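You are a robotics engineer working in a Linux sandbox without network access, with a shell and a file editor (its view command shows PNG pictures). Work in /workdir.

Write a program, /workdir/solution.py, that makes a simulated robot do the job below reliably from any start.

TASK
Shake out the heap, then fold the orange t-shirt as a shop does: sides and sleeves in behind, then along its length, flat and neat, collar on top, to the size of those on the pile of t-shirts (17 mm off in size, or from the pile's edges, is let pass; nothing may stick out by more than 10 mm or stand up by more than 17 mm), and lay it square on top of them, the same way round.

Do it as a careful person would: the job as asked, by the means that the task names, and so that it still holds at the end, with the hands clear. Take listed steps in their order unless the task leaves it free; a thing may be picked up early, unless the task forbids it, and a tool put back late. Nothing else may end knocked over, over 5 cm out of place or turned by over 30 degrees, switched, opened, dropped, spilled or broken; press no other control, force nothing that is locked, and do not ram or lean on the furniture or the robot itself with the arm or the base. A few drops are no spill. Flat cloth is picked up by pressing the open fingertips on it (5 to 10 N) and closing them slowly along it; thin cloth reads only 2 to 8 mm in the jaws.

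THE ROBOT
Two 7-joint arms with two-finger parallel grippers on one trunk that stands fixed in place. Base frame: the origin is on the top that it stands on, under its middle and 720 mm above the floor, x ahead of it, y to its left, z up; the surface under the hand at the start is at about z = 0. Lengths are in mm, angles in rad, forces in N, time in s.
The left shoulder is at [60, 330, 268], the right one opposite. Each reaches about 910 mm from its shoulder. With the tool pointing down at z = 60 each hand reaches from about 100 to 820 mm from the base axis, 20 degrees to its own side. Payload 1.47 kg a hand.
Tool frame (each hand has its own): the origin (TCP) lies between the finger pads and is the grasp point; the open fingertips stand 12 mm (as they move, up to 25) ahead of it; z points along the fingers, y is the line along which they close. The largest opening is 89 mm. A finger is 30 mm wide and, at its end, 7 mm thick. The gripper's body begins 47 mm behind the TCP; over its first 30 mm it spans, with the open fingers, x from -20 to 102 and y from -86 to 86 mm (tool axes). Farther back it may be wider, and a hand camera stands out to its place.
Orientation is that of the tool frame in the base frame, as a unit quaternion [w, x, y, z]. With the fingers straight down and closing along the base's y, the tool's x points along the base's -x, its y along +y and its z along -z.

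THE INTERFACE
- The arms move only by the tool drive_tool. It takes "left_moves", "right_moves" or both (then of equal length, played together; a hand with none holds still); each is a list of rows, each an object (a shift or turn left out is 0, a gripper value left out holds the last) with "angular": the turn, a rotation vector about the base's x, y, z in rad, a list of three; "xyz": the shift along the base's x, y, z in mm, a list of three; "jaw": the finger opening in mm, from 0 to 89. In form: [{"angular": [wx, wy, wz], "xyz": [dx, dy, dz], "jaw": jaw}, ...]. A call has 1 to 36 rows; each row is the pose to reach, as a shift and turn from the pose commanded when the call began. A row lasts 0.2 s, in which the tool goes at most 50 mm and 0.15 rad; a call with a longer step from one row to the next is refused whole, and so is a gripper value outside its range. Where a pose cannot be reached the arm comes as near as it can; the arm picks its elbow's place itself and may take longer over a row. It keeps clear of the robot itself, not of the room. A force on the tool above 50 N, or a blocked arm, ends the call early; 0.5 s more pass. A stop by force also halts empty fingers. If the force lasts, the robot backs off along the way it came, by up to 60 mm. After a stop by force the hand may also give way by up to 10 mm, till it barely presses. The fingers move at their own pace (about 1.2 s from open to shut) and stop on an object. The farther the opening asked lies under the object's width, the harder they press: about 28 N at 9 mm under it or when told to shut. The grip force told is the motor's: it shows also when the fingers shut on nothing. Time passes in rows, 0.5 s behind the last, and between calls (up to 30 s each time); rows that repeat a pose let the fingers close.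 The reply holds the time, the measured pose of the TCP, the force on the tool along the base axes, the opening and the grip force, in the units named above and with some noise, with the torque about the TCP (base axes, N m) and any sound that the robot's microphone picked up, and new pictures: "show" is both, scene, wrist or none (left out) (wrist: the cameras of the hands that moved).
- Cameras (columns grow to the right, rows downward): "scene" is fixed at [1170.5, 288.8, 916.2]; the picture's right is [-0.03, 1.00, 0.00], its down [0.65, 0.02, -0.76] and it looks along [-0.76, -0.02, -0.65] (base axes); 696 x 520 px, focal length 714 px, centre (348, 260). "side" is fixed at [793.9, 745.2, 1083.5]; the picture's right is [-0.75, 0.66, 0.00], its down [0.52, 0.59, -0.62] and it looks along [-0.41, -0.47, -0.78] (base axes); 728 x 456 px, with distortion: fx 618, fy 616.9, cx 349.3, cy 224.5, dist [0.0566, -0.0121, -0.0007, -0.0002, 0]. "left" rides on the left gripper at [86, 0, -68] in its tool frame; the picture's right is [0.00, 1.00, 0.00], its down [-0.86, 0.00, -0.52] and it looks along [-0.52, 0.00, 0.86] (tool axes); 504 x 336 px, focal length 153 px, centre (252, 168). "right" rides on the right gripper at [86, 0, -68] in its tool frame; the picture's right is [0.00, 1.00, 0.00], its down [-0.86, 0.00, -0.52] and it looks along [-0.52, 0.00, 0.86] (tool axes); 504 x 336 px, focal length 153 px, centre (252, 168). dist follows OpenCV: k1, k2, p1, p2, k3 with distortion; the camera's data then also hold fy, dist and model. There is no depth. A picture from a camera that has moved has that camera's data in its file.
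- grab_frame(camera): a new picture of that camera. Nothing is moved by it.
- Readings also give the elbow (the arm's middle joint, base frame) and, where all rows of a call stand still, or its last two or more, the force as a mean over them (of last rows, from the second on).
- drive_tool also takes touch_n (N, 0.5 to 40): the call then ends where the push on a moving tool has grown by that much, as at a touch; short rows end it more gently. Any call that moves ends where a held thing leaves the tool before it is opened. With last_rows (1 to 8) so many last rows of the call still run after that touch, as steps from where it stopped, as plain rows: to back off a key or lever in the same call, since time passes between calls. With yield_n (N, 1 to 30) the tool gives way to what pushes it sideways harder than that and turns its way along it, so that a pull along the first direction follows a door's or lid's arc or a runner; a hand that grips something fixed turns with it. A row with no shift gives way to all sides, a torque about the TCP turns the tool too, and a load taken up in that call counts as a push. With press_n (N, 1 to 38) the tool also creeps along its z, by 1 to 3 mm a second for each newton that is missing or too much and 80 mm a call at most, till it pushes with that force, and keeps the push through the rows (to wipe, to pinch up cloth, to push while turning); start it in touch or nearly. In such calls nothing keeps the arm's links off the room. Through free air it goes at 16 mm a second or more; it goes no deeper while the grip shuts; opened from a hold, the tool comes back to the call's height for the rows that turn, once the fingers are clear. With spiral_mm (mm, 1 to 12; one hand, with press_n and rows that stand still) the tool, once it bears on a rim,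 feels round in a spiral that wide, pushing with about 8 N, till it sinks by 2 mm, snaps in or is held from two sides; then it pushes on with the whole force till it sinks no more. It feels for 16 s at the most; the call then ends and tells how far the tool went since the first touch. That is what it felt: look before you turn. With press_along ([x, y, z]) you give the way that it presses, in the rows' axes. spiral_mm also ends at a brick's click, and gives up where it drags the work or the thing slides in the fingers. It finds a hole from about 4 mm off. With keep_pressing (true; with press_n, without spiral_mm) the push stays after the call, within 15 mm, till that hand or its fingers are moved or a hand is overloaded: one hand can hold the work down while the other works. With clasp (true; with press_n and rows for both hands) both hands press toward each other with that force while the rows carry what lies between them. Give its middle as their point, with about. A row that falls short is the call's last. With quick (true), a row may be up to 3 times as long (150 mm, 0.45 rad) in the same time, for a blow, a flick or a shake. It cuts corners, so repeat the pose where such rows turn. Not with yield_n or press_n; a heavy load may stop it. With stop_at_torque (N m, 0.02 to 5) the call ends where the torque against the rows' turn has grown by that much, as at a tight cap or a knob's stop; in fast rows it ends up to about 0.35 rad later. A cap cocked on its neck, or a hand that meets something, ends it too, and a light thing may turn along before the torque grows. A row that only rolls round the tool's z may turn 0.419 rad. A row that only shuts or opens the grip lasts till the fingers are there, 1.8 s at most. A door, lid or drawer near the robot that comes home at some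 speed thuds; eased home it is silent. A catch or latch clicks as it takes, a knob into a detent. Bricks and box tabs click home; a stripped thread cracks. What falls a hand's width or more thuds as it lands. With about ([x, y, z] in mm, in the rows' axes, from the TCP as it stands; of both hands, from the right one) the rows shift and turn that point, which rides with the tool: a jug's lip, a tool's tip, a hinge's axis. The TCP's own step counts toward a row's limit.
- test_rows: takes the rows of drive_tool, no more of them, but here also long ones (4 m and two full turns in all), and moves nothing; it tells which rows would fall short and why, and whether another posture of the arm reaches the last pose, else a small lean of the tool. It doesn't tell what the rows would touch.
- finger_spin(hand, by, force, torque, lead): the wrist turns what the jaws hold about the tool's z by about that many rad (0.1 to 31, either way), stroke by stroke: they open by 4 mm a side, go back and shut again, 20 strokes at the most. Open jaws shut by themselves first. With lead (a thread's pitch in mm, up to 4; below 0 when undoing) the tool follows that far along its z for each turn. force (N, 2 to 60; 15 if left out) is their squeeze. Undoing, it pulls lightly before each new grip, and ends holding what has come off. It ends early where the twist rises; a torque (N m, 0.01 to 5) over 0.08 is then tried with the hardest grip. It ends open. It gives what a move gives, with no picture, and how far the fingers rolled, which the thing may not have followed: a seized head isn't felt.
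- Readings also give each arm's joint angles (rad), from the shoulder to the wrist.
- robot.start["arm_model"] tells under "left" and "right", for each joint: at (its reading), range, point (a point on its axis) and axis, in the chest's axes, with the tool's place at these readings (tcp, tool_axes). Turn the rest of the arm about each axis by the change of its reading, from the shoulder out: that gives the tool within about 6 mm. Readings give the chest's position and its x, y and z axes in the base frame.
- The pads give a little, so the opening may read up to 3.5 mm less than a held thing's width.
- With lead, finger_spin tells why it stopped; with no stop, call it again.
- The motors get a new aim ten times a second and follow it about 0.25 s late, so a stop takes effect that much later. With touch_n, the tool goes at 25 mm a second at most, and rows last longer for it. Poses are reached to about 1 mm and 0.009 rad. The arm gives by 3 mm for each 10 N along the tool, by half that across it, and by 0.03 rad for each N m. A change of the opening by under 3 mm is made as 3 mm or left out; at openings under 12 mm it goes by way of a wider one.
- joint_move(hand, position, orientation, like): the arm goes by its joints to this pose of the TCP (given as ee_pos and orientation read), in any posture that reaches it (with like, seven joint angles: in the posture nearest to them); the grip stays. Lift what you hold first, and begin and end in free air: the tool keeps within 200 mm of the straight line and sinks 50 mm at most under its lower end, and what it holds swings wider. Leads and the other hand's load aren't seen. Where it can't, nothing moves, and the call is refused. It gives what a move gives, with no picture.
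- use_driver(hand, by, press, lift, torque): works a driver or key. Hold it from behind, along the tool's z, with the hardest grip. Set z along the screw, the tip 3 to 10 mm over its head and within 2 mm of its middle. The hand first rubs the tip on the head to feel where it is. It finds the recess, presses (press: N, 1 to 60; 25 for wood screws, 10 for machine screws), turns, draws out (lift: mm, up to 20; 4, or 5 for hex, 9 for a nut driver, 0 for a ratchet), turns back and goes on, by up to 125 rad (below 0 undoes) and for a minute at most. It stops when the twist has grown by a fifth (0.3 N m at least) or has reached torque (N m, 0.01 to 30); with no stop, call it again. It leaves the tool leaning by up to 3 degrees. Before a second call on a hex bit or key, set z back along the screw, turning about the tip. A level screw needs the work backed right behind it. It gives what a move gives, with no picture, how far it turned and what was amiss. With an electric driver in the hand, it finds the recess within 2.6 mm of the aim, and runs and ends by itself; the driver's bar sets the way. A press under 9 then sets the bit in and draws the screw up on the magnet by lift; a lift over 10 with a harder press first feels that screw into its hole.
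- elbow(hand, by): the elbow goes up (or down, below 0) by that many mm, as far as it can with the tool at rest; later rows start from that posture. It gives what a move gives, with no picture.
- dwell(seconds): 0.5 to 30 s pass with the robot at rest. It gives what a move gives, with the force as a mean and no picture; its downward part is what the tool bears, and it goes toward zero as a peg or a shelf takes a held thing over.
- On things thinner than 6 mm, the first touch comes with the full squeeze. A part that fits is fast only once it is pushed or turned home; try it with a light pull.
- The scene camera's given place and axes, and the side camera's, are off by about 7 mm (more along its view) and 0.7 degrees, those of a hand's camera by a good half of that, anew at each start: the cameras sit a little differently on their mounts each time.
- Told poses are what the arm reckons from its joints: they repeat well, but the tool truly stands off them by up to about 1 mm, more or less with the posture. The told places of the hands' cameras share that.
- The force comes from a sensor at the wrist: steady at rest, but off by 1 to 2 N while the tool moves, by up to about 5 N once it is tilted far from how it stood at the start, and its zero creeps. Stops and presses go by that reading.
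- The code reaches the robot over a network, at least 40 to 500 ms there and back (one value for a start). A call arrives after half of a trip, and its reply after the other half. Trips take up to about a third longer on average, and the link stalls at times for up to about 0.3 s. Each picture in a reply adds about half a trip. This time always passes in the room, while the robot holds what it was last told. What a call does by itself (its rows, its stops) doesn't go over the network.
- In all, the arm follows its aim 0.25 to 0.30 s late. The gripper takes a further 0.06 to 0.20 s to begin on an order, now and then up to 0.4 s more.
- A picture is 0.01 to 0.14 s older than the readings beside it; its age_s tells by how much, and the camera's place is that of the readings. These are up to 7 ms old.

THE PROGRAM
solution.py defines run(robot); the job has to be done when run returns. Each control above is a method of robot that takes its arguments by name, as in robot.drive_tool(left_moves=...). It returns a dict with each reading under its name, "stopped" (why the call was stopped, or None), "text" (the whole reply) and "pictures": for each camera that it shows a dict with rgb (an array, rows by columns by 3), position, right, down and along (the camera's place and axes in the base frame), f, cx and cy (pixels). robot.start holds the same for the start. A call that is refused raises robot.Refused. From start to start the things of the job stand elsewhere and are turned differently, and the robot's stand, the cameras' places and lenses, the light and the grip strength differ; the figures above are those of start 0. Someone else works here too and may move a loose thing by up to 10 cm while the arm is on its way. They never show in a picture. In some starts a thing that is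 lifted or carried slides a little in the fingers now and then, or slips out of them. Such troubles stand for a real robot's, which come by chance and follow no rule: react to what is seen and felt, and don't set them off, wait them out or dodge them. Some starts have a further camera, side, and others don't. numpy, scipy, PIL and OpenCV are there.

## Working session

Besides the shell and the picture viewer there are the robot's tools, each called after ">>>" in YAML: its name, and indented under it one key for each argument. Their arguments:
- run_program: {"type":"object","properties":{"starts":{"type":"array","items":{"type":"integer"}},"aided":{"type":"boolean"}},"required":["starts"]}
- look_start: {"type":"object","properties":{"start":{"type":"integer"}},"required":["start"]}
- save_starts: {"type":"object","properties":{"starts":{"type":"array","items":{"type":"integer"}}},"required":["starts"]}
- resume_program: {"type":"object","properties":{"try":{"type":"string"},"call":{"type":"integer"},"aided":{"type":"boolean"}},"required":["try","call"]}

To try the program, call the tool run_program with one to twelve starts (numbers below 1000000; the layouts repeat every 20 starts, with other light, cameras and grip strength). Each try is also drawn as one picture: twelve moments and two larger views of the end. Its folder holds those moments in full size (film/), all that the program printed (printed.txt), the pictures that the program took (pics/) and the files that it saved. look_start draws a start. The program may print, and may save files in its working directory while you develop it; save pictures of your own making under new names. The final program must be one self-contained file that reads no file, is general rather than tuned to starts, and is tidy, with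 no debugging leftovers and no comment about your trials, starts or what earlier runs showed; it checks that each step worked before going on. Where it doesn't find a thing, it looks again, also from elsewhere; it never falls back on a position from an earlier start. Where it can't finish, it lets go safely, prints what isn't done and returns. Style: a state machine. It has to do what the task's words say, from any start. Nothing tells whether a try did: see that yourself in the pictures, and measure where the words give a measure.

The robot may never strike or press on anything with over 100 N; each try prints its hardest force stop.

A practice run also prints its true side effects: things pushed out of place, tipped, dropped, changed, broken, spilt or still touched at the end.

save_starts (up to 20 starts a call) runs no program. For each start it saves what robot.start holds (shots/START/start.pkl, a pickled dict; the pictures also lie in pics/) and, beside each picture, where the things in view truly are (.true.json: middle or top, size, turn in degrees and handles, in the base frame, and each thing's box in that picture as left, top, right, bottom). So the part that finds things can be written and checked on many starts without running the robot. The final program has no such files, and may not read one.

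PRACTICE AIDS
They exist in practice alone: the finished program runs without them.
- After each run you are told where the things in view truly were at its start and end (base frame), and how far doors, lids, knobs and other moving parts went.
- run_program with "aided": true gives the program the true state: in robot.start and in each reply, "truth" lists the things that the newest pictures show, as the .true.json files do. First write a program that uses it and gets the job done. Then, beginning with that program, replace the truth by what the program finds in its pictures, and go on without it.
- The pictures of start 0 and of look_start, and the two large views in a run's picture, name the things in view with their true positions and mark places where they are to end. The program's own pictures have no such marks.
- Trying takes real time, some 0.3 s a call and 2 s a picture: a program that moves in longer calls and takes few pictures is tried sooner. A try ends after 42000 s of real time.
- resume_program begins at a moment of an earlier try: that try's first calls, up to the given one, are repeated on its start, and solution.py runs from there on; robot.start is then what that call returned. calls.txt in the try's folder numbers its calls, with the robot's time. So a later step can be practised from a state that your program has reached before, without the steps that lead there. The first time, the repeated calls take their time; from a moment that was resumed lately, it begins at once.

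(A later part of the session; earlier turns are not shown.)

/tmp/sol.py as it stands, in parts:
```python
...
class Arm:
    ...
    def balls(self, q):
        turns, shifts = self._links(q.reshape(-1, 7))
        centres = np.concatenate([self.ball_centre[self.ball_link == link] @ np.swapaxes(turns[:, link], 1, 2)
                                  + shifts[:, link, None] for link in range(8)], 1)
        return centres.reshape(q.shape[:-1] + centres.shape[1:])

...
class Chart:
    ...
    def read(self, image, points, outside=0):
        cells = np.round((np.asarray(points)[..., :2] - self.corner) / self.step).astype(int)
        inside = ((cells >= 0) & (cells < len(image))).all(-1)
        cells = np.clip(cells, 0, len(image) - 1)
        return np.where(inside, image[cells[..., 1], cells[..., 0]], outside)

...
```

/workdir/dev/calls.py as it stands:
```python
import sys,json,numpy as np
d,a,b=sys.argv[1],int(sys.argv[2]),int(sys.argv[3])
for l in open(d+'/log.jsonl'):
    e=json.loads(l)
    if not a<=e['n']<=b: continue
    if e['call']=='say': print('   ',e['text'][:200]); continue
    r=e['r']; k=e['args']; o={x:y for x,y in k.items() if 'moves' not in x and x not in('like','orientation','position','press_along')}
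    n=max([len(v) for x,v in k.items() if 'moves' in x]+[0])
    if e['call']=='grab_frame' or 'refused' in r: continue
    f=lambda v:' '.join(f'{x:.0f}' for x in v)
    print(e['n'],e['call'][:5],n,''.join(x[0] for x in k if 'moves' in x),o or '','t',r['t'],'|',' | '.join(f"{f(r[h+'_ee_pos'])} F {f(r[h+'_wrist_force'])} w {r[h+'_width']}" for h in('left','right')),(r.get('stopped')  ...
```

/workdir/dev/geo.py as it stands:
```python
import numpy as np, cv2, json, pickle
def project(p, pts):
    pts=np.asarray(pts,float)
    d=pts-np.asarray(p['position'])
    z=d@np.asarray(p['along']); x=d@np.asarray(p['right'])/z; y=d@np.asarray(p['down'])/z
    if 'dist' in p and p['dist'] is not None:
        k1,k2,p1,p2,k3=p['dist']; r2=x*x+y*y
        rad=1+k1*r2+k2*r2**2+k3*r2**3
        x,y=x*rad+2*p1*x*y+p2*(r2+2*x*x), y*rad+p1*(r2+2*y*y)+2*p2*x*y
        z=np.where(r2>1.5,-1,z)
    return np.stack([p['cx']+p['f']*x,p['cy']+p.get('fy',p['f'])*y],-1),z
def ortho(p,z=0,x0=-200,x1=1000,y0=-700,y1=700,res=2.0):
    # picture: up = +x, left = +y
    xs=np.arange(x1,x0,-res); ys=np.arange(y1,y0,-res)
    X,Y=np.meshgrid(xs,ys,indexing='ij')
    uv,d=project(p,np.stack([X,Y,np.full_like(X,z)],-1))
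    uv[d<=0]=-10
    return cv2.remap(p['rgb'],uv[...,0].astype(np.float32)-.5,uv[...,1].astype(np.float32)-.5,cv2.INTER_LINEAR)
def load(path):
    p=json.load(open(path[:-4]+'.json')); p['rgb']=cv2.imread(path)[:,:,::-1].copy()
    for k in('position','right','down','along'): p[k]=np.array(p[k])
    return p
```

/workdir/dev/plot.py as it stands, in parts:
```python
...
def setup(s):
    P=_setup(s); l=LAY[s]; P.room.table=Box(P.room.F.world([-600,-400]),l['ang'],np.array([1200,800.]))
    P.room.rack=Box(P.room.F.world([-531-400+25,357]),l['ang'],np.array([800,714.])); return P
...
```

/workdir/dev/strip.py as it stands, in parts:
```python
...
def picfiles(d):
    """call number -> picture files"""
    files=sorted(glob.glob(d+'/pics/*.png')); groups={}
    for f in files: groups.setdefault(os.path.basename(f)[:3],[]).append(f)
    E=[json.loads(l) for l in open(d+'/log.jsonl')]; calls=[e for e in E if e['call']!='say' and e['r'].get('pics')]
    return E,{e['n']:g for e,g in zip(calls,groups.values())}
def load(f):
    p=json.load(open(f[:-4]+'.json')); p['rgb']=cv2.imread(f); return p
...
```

View /workdir/view/a.png

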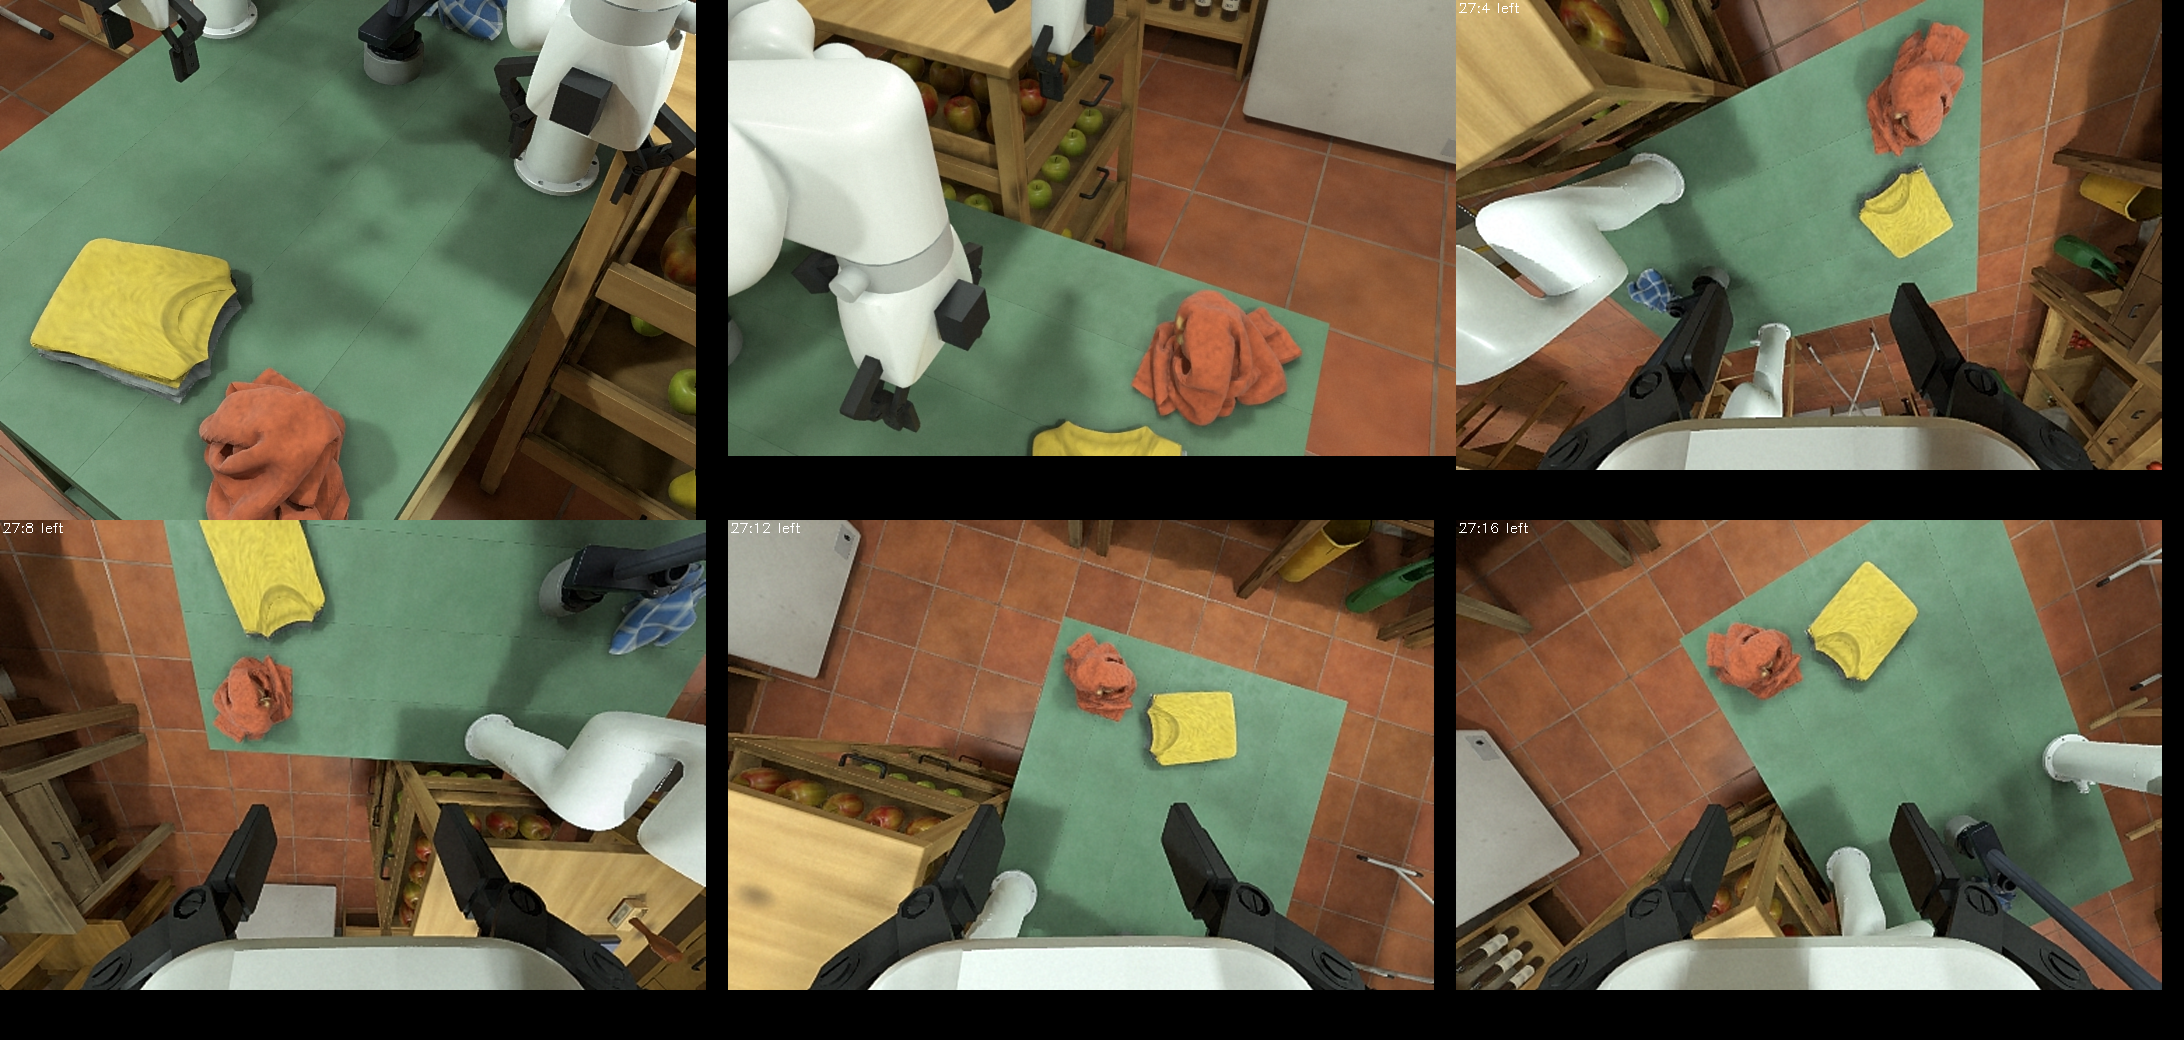

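```bash
cd /workdir; cat > /tmp/tri.py <<'E'
exec(open('/workdir/dev/plot.py').read())
from strip import picfiles,load
from geo import project
d='runs/010_start27'; E,F=picfiles(d)
obs=[(load(d+'/pics/000_side.png'),(284,68)),(load(F[4][0]),(98.6,63)),(load(F[8][0]),(306,227)),(load(F[12][0]),(141,234))]
r=least_squares(lambda x:np.concatenate([project(p,x)[0]-np.array(uv) for p,uv in obs]),[300,420,290]); print(r.x,r.fun.round(1))
P=setup(7); ims=[]
for n in (4,8):
    e=[e for e in E if e['n']==n and e['call']!='say'][0]; p=load(F[n][0]); im=cv2.resize(p['rgb'],None,fx=2,fy=2); a=P.arms['left']; B=a.balls(np.array(e['r']['left_joint angles']))
    for b,rr,k in zip(B,a.radii,a.ball_link):
        if k<=3:
            uv,z=project(p,b); cv2.circle(im,tuple(map(int,uv*2)),int(2*rr*p['f']/z),[(0,0,255),(0,160,0),(255,0,0),(0,0,0)][k],1)
    ims.append(im)
cv2.imwrite('view/a.png',np.hstack(ims))
E
python3 /tmp/tri.py
```

```text
[303.25364246 410.3079313  315.50860338] [-1.6  1.8  2.8 -0.3  5.5  6.3 -1.  -3.4]Traceback (most recent call last):
  File "/tmp/tri.py", line 9, in <module>
    e=[e for e in E if e['n']==n and e['call']!='say'][0]; p=load(F[n][0]); im=cv2.resize(p['rgb'],None,fx=2,fy=2); a=P.arms['left']; B=a.balls(np.array(e['r']['left_joint angles']))
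                                                                                                                                                         ~~~~~~^^^^^^^^^^^^^^^^^^^^^
KeyError: 'left_joint angles'
```

View /workdir/view/a.png

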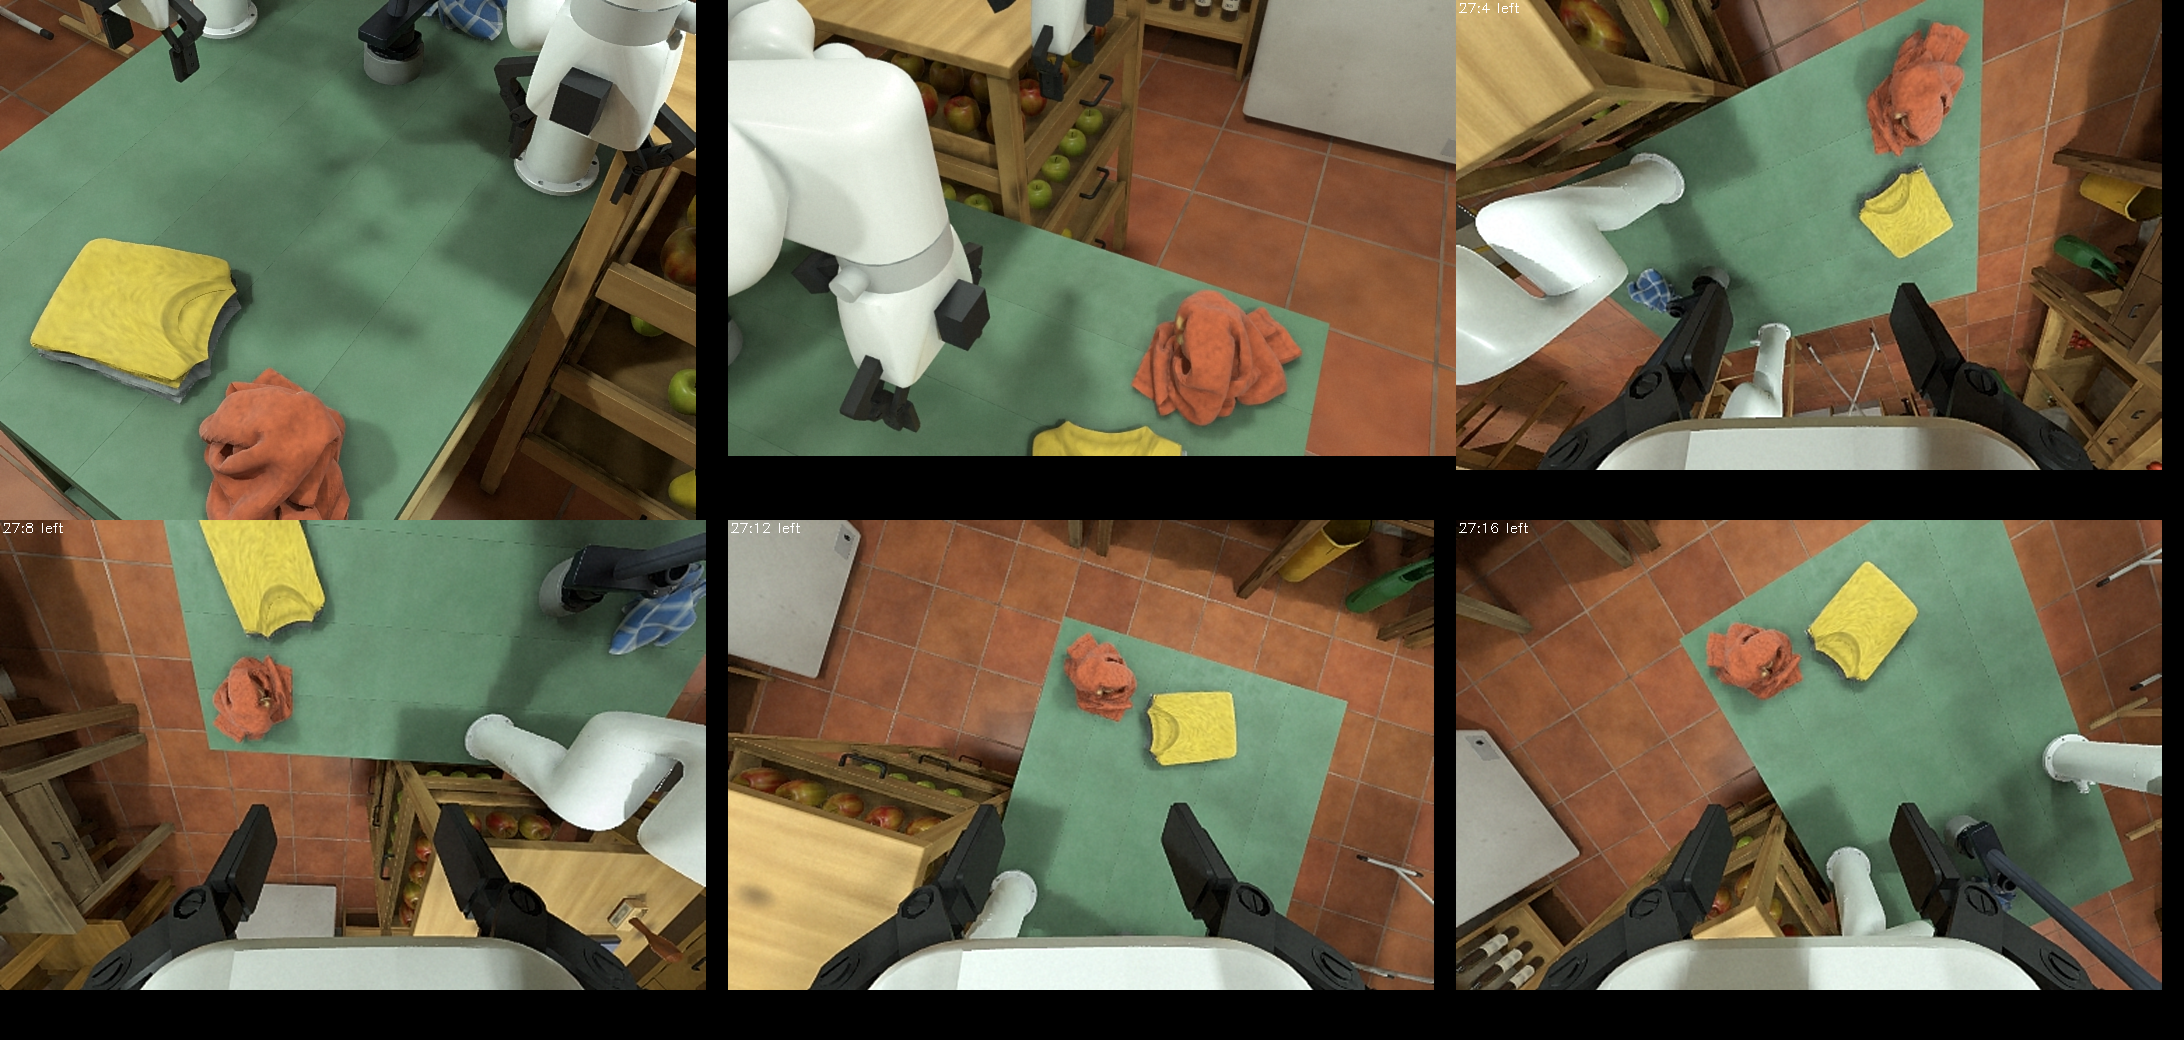

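```bash
cd /workdir; sed -i "s/e=\[e for e in E if e\['n'\]==n and e\['call'\]!='say'\]\[0\]/e=[e for e in E if e['n']<=n and e['call']!='say' and 'left_joint angles' in e['r']][-1]/" /tmp/tri.py; python3 /tmp/tri.py
```

```text
[303.25364246 410.3079313  315.50860338] [-1.6  1.8  2.8 -0.3  5.5  6.3 -1.  -3.4]
```

View /workdir/view/a.png

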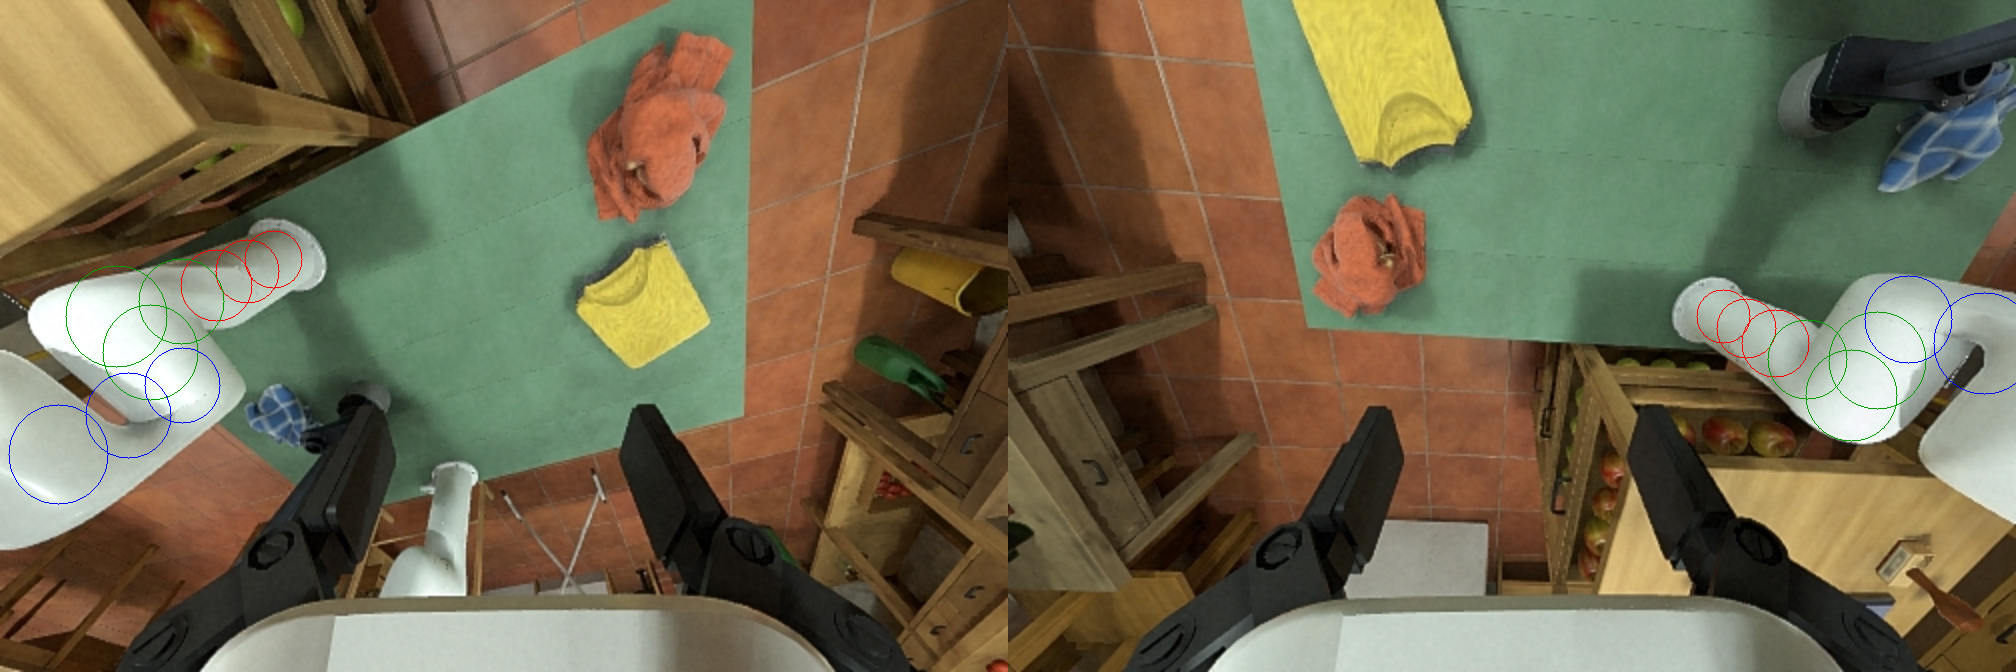

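```bash
cd /workdir; for a in "22 135 139" "22 151 153" "42 126 129" "42 142 144" "42 158 160" "22 116 124" "42 104 114"; do set -- $a; echo "-- $1"; python3 dev/calls.py runs/010_start$1 $2 $3 | grep drive | cut -c1-150; done; cat dev/mock.py | head -80; cat /tmp/relax2.py /tmp/relax3.py; cat dev/ed.py
```

```text
-- 22
136 drive 8 lr  t 316.0 | 448 -153 30 F -0 -0 2 w 50.0 | 197 -159 31 F 0 -0 0 w 49.6 
137 drive 3 lr {'press_n': 7.0} t 317.2 | 448 -153 29 F -2 2 8 w 50.8 | 197 -157 30 F -2 2 5 w 50.4 
138 drive 10 lr  t 320.1 | 448 -170 41 F 0 -0 -0 w 7.6 | 198 -178 44 F 0 0 0 w 0.0 
139 drive 13 lr  t 323.4 | 448 -156 158 F 0 -0 -0 w 50.0 | 196 -161 160 F 0 0 -0 w 49.6 
-- 22
151 drive 8 lr  t 350.4 | 448 -153 30 F 0 -1 1 w 49.6 | 197 -158 30 F 0 -0 2 w 49.6 
152 drive 3 lr {'press_n': 7.0} t 351.7 | 448 -152 29 F -2 2 7 w 50.8 | 197 -156 29 F -1 2 5 w 50.0 
153 drive 10 lr  t 355.2 | 449 -171 42 F 0 -0 -0 w 7.2 | 198 -178 44 F 0 0 -0 w 0.0 
-- 42
126 drive 9 lr  t 320.3 | 296 -278 31 F -1 1 2 w 49.9 | 565 -306 33 F 0 -0 2 w 49.7 
127 drive 3 lr {'press_n': 7.0} t 321.7 | 296 -280 30 F -1 -1 4 w 50.4 | 565 -306 32 F -2 -1 8 w 49.7 
128 drive 3 l {'press_n': 7.0} t 323.1 | 296 -281 30 F -0 -1 5 w 50.8 | 565 -306 32 F -2 -1 8 w 49.7 
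129 drive 10 lr  t 325.9 | 299 -256 40 F -1 0 -0 w 2.8 | 566 -287 46 F 0 -1 0 w 0.0 
-- 42
142 drive 9 lr  t 359.0 | 294 -280 32 F -0 1 1 w 49.7 | 566 -309 33 F 0 -0 2 w 49.7 
143 drive 3 lr {'press_n': 7.0} t 360.4 | 294 -281 30 F -0 -1 5 w 50.4 | 566 -309 33 F -2 -0 8 w 49.7 
144 drive 10 lr  t 363.3 | 299 -260 41 F -0 0 -0 w 3.7 | 566 -290 46 F 0 -1 1 w 0.0 
-- 42
158 drive 3 lr {'press_n': 7.0} t 398.4 | 301 -289 31 F -1 -1 5 w 50.4 | 580 -288 33 F -3 -0 8 w 49.9 
159 drive 10 lr  t 401.2 | 302 -267 42 F -0 0 -0 w 2.8 | 579 -269 45 F 0 0 0 w 0.0 
160 drive 14 lr  t 405.6 | 305 -282 156 F -0 0 0 w 50.4 | 580 -285 162 F 0 -0 1 w 49.7 
-- 22
116 drive 9 rl  t 273.0 | 240 50 27 F -1 1 3 w 42.0 | 442 58 27 F 0 0 2 w 42.0 
117 drive 3 rl {'press_n': 7.0} t 274.3 | 240 50 27 F -2 2 6 w 42.4 | 442 59 26 F -1 -0 6 w 42.4 
118 drive 10 rl  t 277.7 | 239 33 44 F -0 0 -0 w 4.0 | 441 39 42 F 0 0 -0 w 3.2 
121 drive 9 rl {'show': 'wrist'} t 281.4 | 241 -151 195 F -0 -0 -0 w 4.0 | 445 -147 198 F 0 0 -0 w 3.2 
122 drive 8 rl {'show': 'wrist'} t 284.7 | 239 -331 42 F -0 0 -0 w 4.0 | 445 -338 40 F 0 1 0 w 3.2 
123 drive 7 rl {'show': 'wrist'} t 286.9 | 239 -343 42 F 0 0 -0 w 30.0 | 446 -353 46 F 0 1 -0 w 30.4 
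124 drive 3 rl {'show': 'wrist'} t 289.2 | 240 -349 58 F -0 0 -0 w 30.0 | 446 -360 65 F 0 0 0 w 30.4 
-- 42
104 drive 9 rl  t 268.8 | 338 79 34 F -1 1 4 w 41.6 | 520 62 33 F -1 -0 3 w 41.6 
105 drive 3 rl {'press_n': 7.0} t 270.1 | 338 80 32 F -1 4 6 w 42.1 | 520 64 32 F -1 1 5 w 42.1 
106 drive 3 r {'press_n': 7.0} t 271.6 | 338 80 32 F -1 3 6 w 42.1 | 520 65 31 F -1 2 5 w 42.3 
107 drive 3 r {'press_n': 7.0} t 272.9 | 338 80 32 F -1 3 6 w 42.1 | 520 64 30 F -1 3 5 w 42.3 
108 drive 11 rl  t 276.1 | 337 59 42 F -0 0 -0 w 3.9 | 521 41 38 F -0 -0 0 w 3.9 
111 drive 12 rl {'show': 'wrist'} t 280.9 | 332 -72 203 F -1 0 -0 w 3.9 | 517 -84 199 F 0 -0 0 w 3.9 
112 drive 8 rl {'show': 'wrist'} t 284.3 | 321 -262 43 F -0 0 -0 w 3.9 | 511 -275 41 F 0 -0 1 w 3.9 
113 drive 7 rl {'show': 'wrist'} t 287.6 | 320 -275 45 F -0 0 -0 w 29.9 | 510 -291 48 F 0 -0 0 w 29.9 
114 drive 3 rl {'show': 'wrist'} t 290.1 | 320 -282 62 F -1 0 -0 w 29.9 | 511 -295 66 F 0 -1 0 w 29.9 
"""Rough local stand-in for the robot: pinv arms, single-sheet PBD cloth, flat-shaded pictures."""
import sys,os; sys.path.insert(0,'/workdir/dev')
from env import *
exec(source('abc'))
from scipy.spatial import cKDTree
from geo import project
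H=10.6; TH=6.5
def shirt_mesh():
    A,B=np.meshgrid(np.arange(0,42)*H,np.arange(-23,24)*H,indexing='ij'); b=abs(B)
    top=440-np.where(b<50,10*(1-(b/50)**2),(b-50)*.45)
    inside=(A<=top+3)&((b<160)|((A>285-(b-160)*.35)&(b<240-(440-A-80).clip(0)*.35)))
    idx=-np.ones(A.shape,int); idx[inside]=np.arange(inside.sum()); uv=np.stack([A[inside],B[inside]],1)
    def pairs(di,dj):
        I,J=np.nonzero(inside); ok=(I+di<A.shape[0])&(J+dj<A.shape[1])&(J+dj>=0); I,J=I[ok],J[ok]; ok=inside[I+di,J+dj]; I,J=I[ok],J[ok]
        par=((I//di) if di else (J//dj))%2
        return [(idx[I,J][par==k],idx[I+di,J+dj][par==k]) for k in(0,1)]
    cons=[(a,b_,k) for d,k in(((1,0),1),((0,1),1),((1,1),.6),((1,-1),.6),((2,0),.02),((0,2),.02)) for a,b_ in pairs(*d)]
    q=np.stack([idx[:-1,:-1],idx[1:,:-1],idx[1:,1:],idx[:-1,1:]],-1).reshape(-1,4)
    return uv,cons,q[(q>=0).all(1)]
class Cloth:
    def __init__(s,world):
        s.w=world; s.uv,c,s.quads=shirt_mesh(); s.cons=[(a,b,k*.5,length(s.uv[a]-s.uv[b])) for a,b,k in c]
        s.x=at_height(s.uv,2.); s.v=np.zeros_like(s.x); s.grips={}; s.calm=0; s.n=0; s.tension={}
    def ground(s,x):
        g=np.where(s.w.table.distance(x)<0,0.,-720.); return np.where(s.w.pile.distance(x)<0,42.,g)
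    def step(s,dt,tips):
        if s.calm>60 and not s.grips: return
        x0=s.x; x=x0+(s.v*(1-2.5*dt)+[0,0,-9810*dt])*dt
        if s.n%5==0:
            p=cKDTree(x).query_pairs(TH+7,output_type='ndarray'); s.pairs=p[length(s.uv[p[:,0]]-s.uv[p[:,1]])>H*1.6]
            s.g=s.ground(x0)
        s.n+=1
        for h,(ids,off,dist,c0) in s.grips.items():
            d=x-tips[h]; r=length(d); m=r>dist+2; x[m]-=d[m]*((r[m]-dist[m]-2)/r[m])[:,None]; x[ids]=tips[h]+off
        for a,b,k,l in s.cons:
            d=x[b]-x[a]; r=np.sqrt(np.einsum('ij,ij->i',d,d))+1e-6; d*=(k*(1-l/r))[:,None]; x[a]+=d; x[b]-=d
        a,b=s.pairs.T; d=x[b]-x[a]; low=(np.maximum(x[a,2],x[b,2])-s.g[a]<32)
        dz=d[:,2]; dxy=np.hypot(d[:,0],d[:,1]); r=np.hypot(dxy,dz)+1e-6
        sg=np.sign((x0[b,2]-x0[a,2]))
        pen=np.where(low,np.where(dxy<8,4.5-dz*sg,0),TH+1.5-r); m=pen>0
        if m.any():
            a,b,d,pen,low,sg,r=a[m],b[m],d[m],pen[m],low[m],sg[m],r[m]; n=np.where(low[:,None],sg[:,None]*UP,d/r[:,None]); pen=np.minimum(pen,1.)
            rel=(x[b]-x0[b])-(x[a]-x0[a]); rel-=n*(rel*n).sum(1)[:,None]; rel*=np.minimum(1,.6*pen/(length(rel)+1e-9))[:,None]
            c=(n*pen[:,None]-rel)*.5; cnt=np.maximum(np.bincount(a,minlength=len(x))+np.bincount(b,minlength=len(x)),1)
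            for k in range(3): x[:,k]+=(np.bincount(b,c[:,k],len(x))-np.bincount(a,c[:,k],len(x)))/cnt
        pen=s.g+2-x[:,2]; m=(pen>0)&(pen<12); t=x[m,:2]-x0[m,:2]; x[m,:2]-=t*np.minimum(1,.9*pen[m]/(length(t)+1e-9))[:,None]; x[m,2]+=np.minimum(pen[m],1.5)
        m=pen>=12; x[m,:2]=x0[m,:2]; m&=s.g>1; x[m,2]=np.maximum(x[m,2],2)
        if s.n%2==0:
            for c,r in(((60,330),55),((60,-330),55),((0,0),45)):
                d=x[:,:2]-c; q=length(d); m=(q<r)&(x[:,2]<(300 if r>50 else 90)); x[m,:2]=c+d[m]*(r/q[m])[:,None]
        for h,(ids,off,dist,c0) in s.grips.items(): x[ids]=tips[h]+off
        s.v=np.clip((x-x0)/dt,-3000,3000); s.x=x; s.calm=s.calm+(1 if np.percentile(abs(s.v),98)<25 else .3) if not s.grips else 0
    def grip(s,h,tip,R,opening):
        loc=(s.x-tip)@R; m=(abs(loc[:,0])<15)&(abs(loc[:,1])<max(opening/2-4,10))&(abs(s.x[:,2]-tip[2])<28)
        if not m.any(): return 0
        ids=np.flatnonzero(m); D=length(s.uv[ids][:,None]-s.uv[ids][None]); keep=[]
        for i in np.argsort(length(loc[ids,:2])):
            if all(D[i,k]>35 for k in keep): keep.append(i)
        ids=ids[keep]; off=(s.x[ids]-tip)*[1,1,0]+(s.x[ids,2:]-s.x[ids,2].min())*UP*.5
        s.grips[h]=(ids,off,(length(s.uv[:,None]-s.uv[ids][None])+length(off)).min(1),tip); s.calm=0
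        return 3.2*len(ids)
    def slack(s,tips):
        if len(s.grips)<2: return 99
        a,b=(s.grips[h][0] for h in HANDS); return length(s.uv[a][:,None]-s.uv[b][None]).min()+12-length(tips['left']-tips['right'])
class Refused(Exception): pass
class World:
    def __init__(s,l):
        s.F=Frame(np.array(l['corner']),l['ang']); s.table=Box(s.F.world([-600,-400]),l['ang'],np.array([1200,800.]))
        s.rack=Box(s.F.world([-531-300,357]),l['ang'],np.array([600,700.]),291); s.pile=Box(np.array(l['pile'],float),np.radians(l['pyaw']+90),np.array([216,178.]),42)
class Robot:
    Refused=Refused
    def __init__(s,n,out,state='heap',slip=0.):
        s.rng=np.random.default_rng(n); l=LAY[n%20]; s.w=World(l); s.out=out; os.makedirs(out+'/pics',exist_ok=True); s.slip=slip
        for f in glob.glob(out+'/pics/*'): os.remove(f)
        d=pickle.load(open(f'/workdir/shots/{n%20}/start.pkl','rb')); s.P=Planner(d); s.arms=s.P.arms; s.fixed={c:d['pictures'][c] for c in('scene','side') if c in d['pictures']}
        s.q={h:np.array(d[h+'_joint angles']) for h in HANDS}; s.cmd={h:s.fk(h) for h in HANDS}; s.jaw={h:89. for h in HANDS}; s.aim=dict(s.jaw); s.held={h:0 for h in HANDS}; s.open0=dict(s.jaw)
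        s.mount={h:s.rng.normal(size=6)*[2.3,2.3,2.3,.005,.005,.005] for h in HANDS}; s.t=0; s.active=0; s.n=0; s.worst=(99,''); s.cloth=Cloth(s.w); s.cast=s.rng.uniform(.93,1.07,3)
        s.heap(l,state); s.start={**s.reply(None),'arm_model':d['arm_model'],'chest position':d['chest position'],'chest axes':d['chest axes']}
        s.start['pictures']={c:s.render(c) for c in list(HANDS)+list(s.fixed)}
    def heap(s,l,state):
_pp=Places.plan_spreading; _ps=Places.plan_shaking; _last={}
def _a(s,*a): r=_ps(s,*a); _last['p']=r[0]; _last['k']=.75; return r
def _b(s,*a): r=_pp(s,*a); _last['p']=r[0]; _last['k']=1; return r
Places.plan_shaking=_a; Places.plan_spreading=_b
def _tele(f):
    def g(s,*a):
        try: return f(s,*a)
        finally:
            c=s.hands.robot._r.cloth; p=_last['p']; x=p.world(c.uv*[_last['k'],-1]); c.x=at_height(x,np.maximum(c.ground(at_height(x,0)),0)+2); c.v*=0; c.calm=99
    return g
Job.shake_out=_tele(Job.shake_out); Job.spread=_tele(Job.spread)
_tt=true_tips
true_tips=lambda t,F:{s:v*[1,.8] for s,v in _tt(t,F).items()}
def sub(f,a,b,n=1):
    f='/workdir/src/'+f if not f.startswith('/') else f
    s=open(f).read(); assert s.count(a)>=1,(f,a); assert n==0 or s.count(a)==n,(f,a,s.count(a)); open(f,'w').write(s.replace(a,b))
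```

```bash
cd /workdir; wc -l src/* dev/*.py dev/*.sh; ls runs | tail -30
```

```text
    92 src/a_head.py
   135 src/b_arm.py
   280 src/c_plan.py
   318 src/d_see.py
   186 src/e_move.py
   106 src/f_shape.py
   213 src/g_paths.py
   253 src/h_job.py
    11 dev/calls.py
    39 dev/caps.py
     2 dev/e0.py
    13 dev/e1.py
    74 dev/e2.py
    49 dev/e3.py
     3 dev/ed.py
     5 dev/env.py
    22 dev/geo.py
     2 dev/head.py
    15 dev/kin.py
    28 dev/layouts.py
    94 dev/lib0.py
    24 dev/logwrap.py
   223 dev/mock.py
    15 dev/mont.py
    22 dev/plot.py
     8 dev/says.py
    17 dev/seq.py
    24 dev/showlog.py
  1626 dev/sol007.py
    35 dev/strip.py
    48 dev/study.py
    37 dev/trace.py
    10 dev/whyhook.py
    18 dev/x1.py
   161 dev/x2.py
    17 dev/xlib.py
     4 dev/build.sh
  4229 total
006_start2
006_start3
006_start4
006_start7
007_start0
007_start1
007_start10
007_start11
007_start12
007_start13
007_start2
007_start4
007_start5
007_start6
007_start8
007_start9
008_start1
009_start9
010_start21
010_start22
010_start27
010_start28
010_start29
010_start30
010_start31
010_start35
010_start36
010_start39
010_start42
010_start47
```

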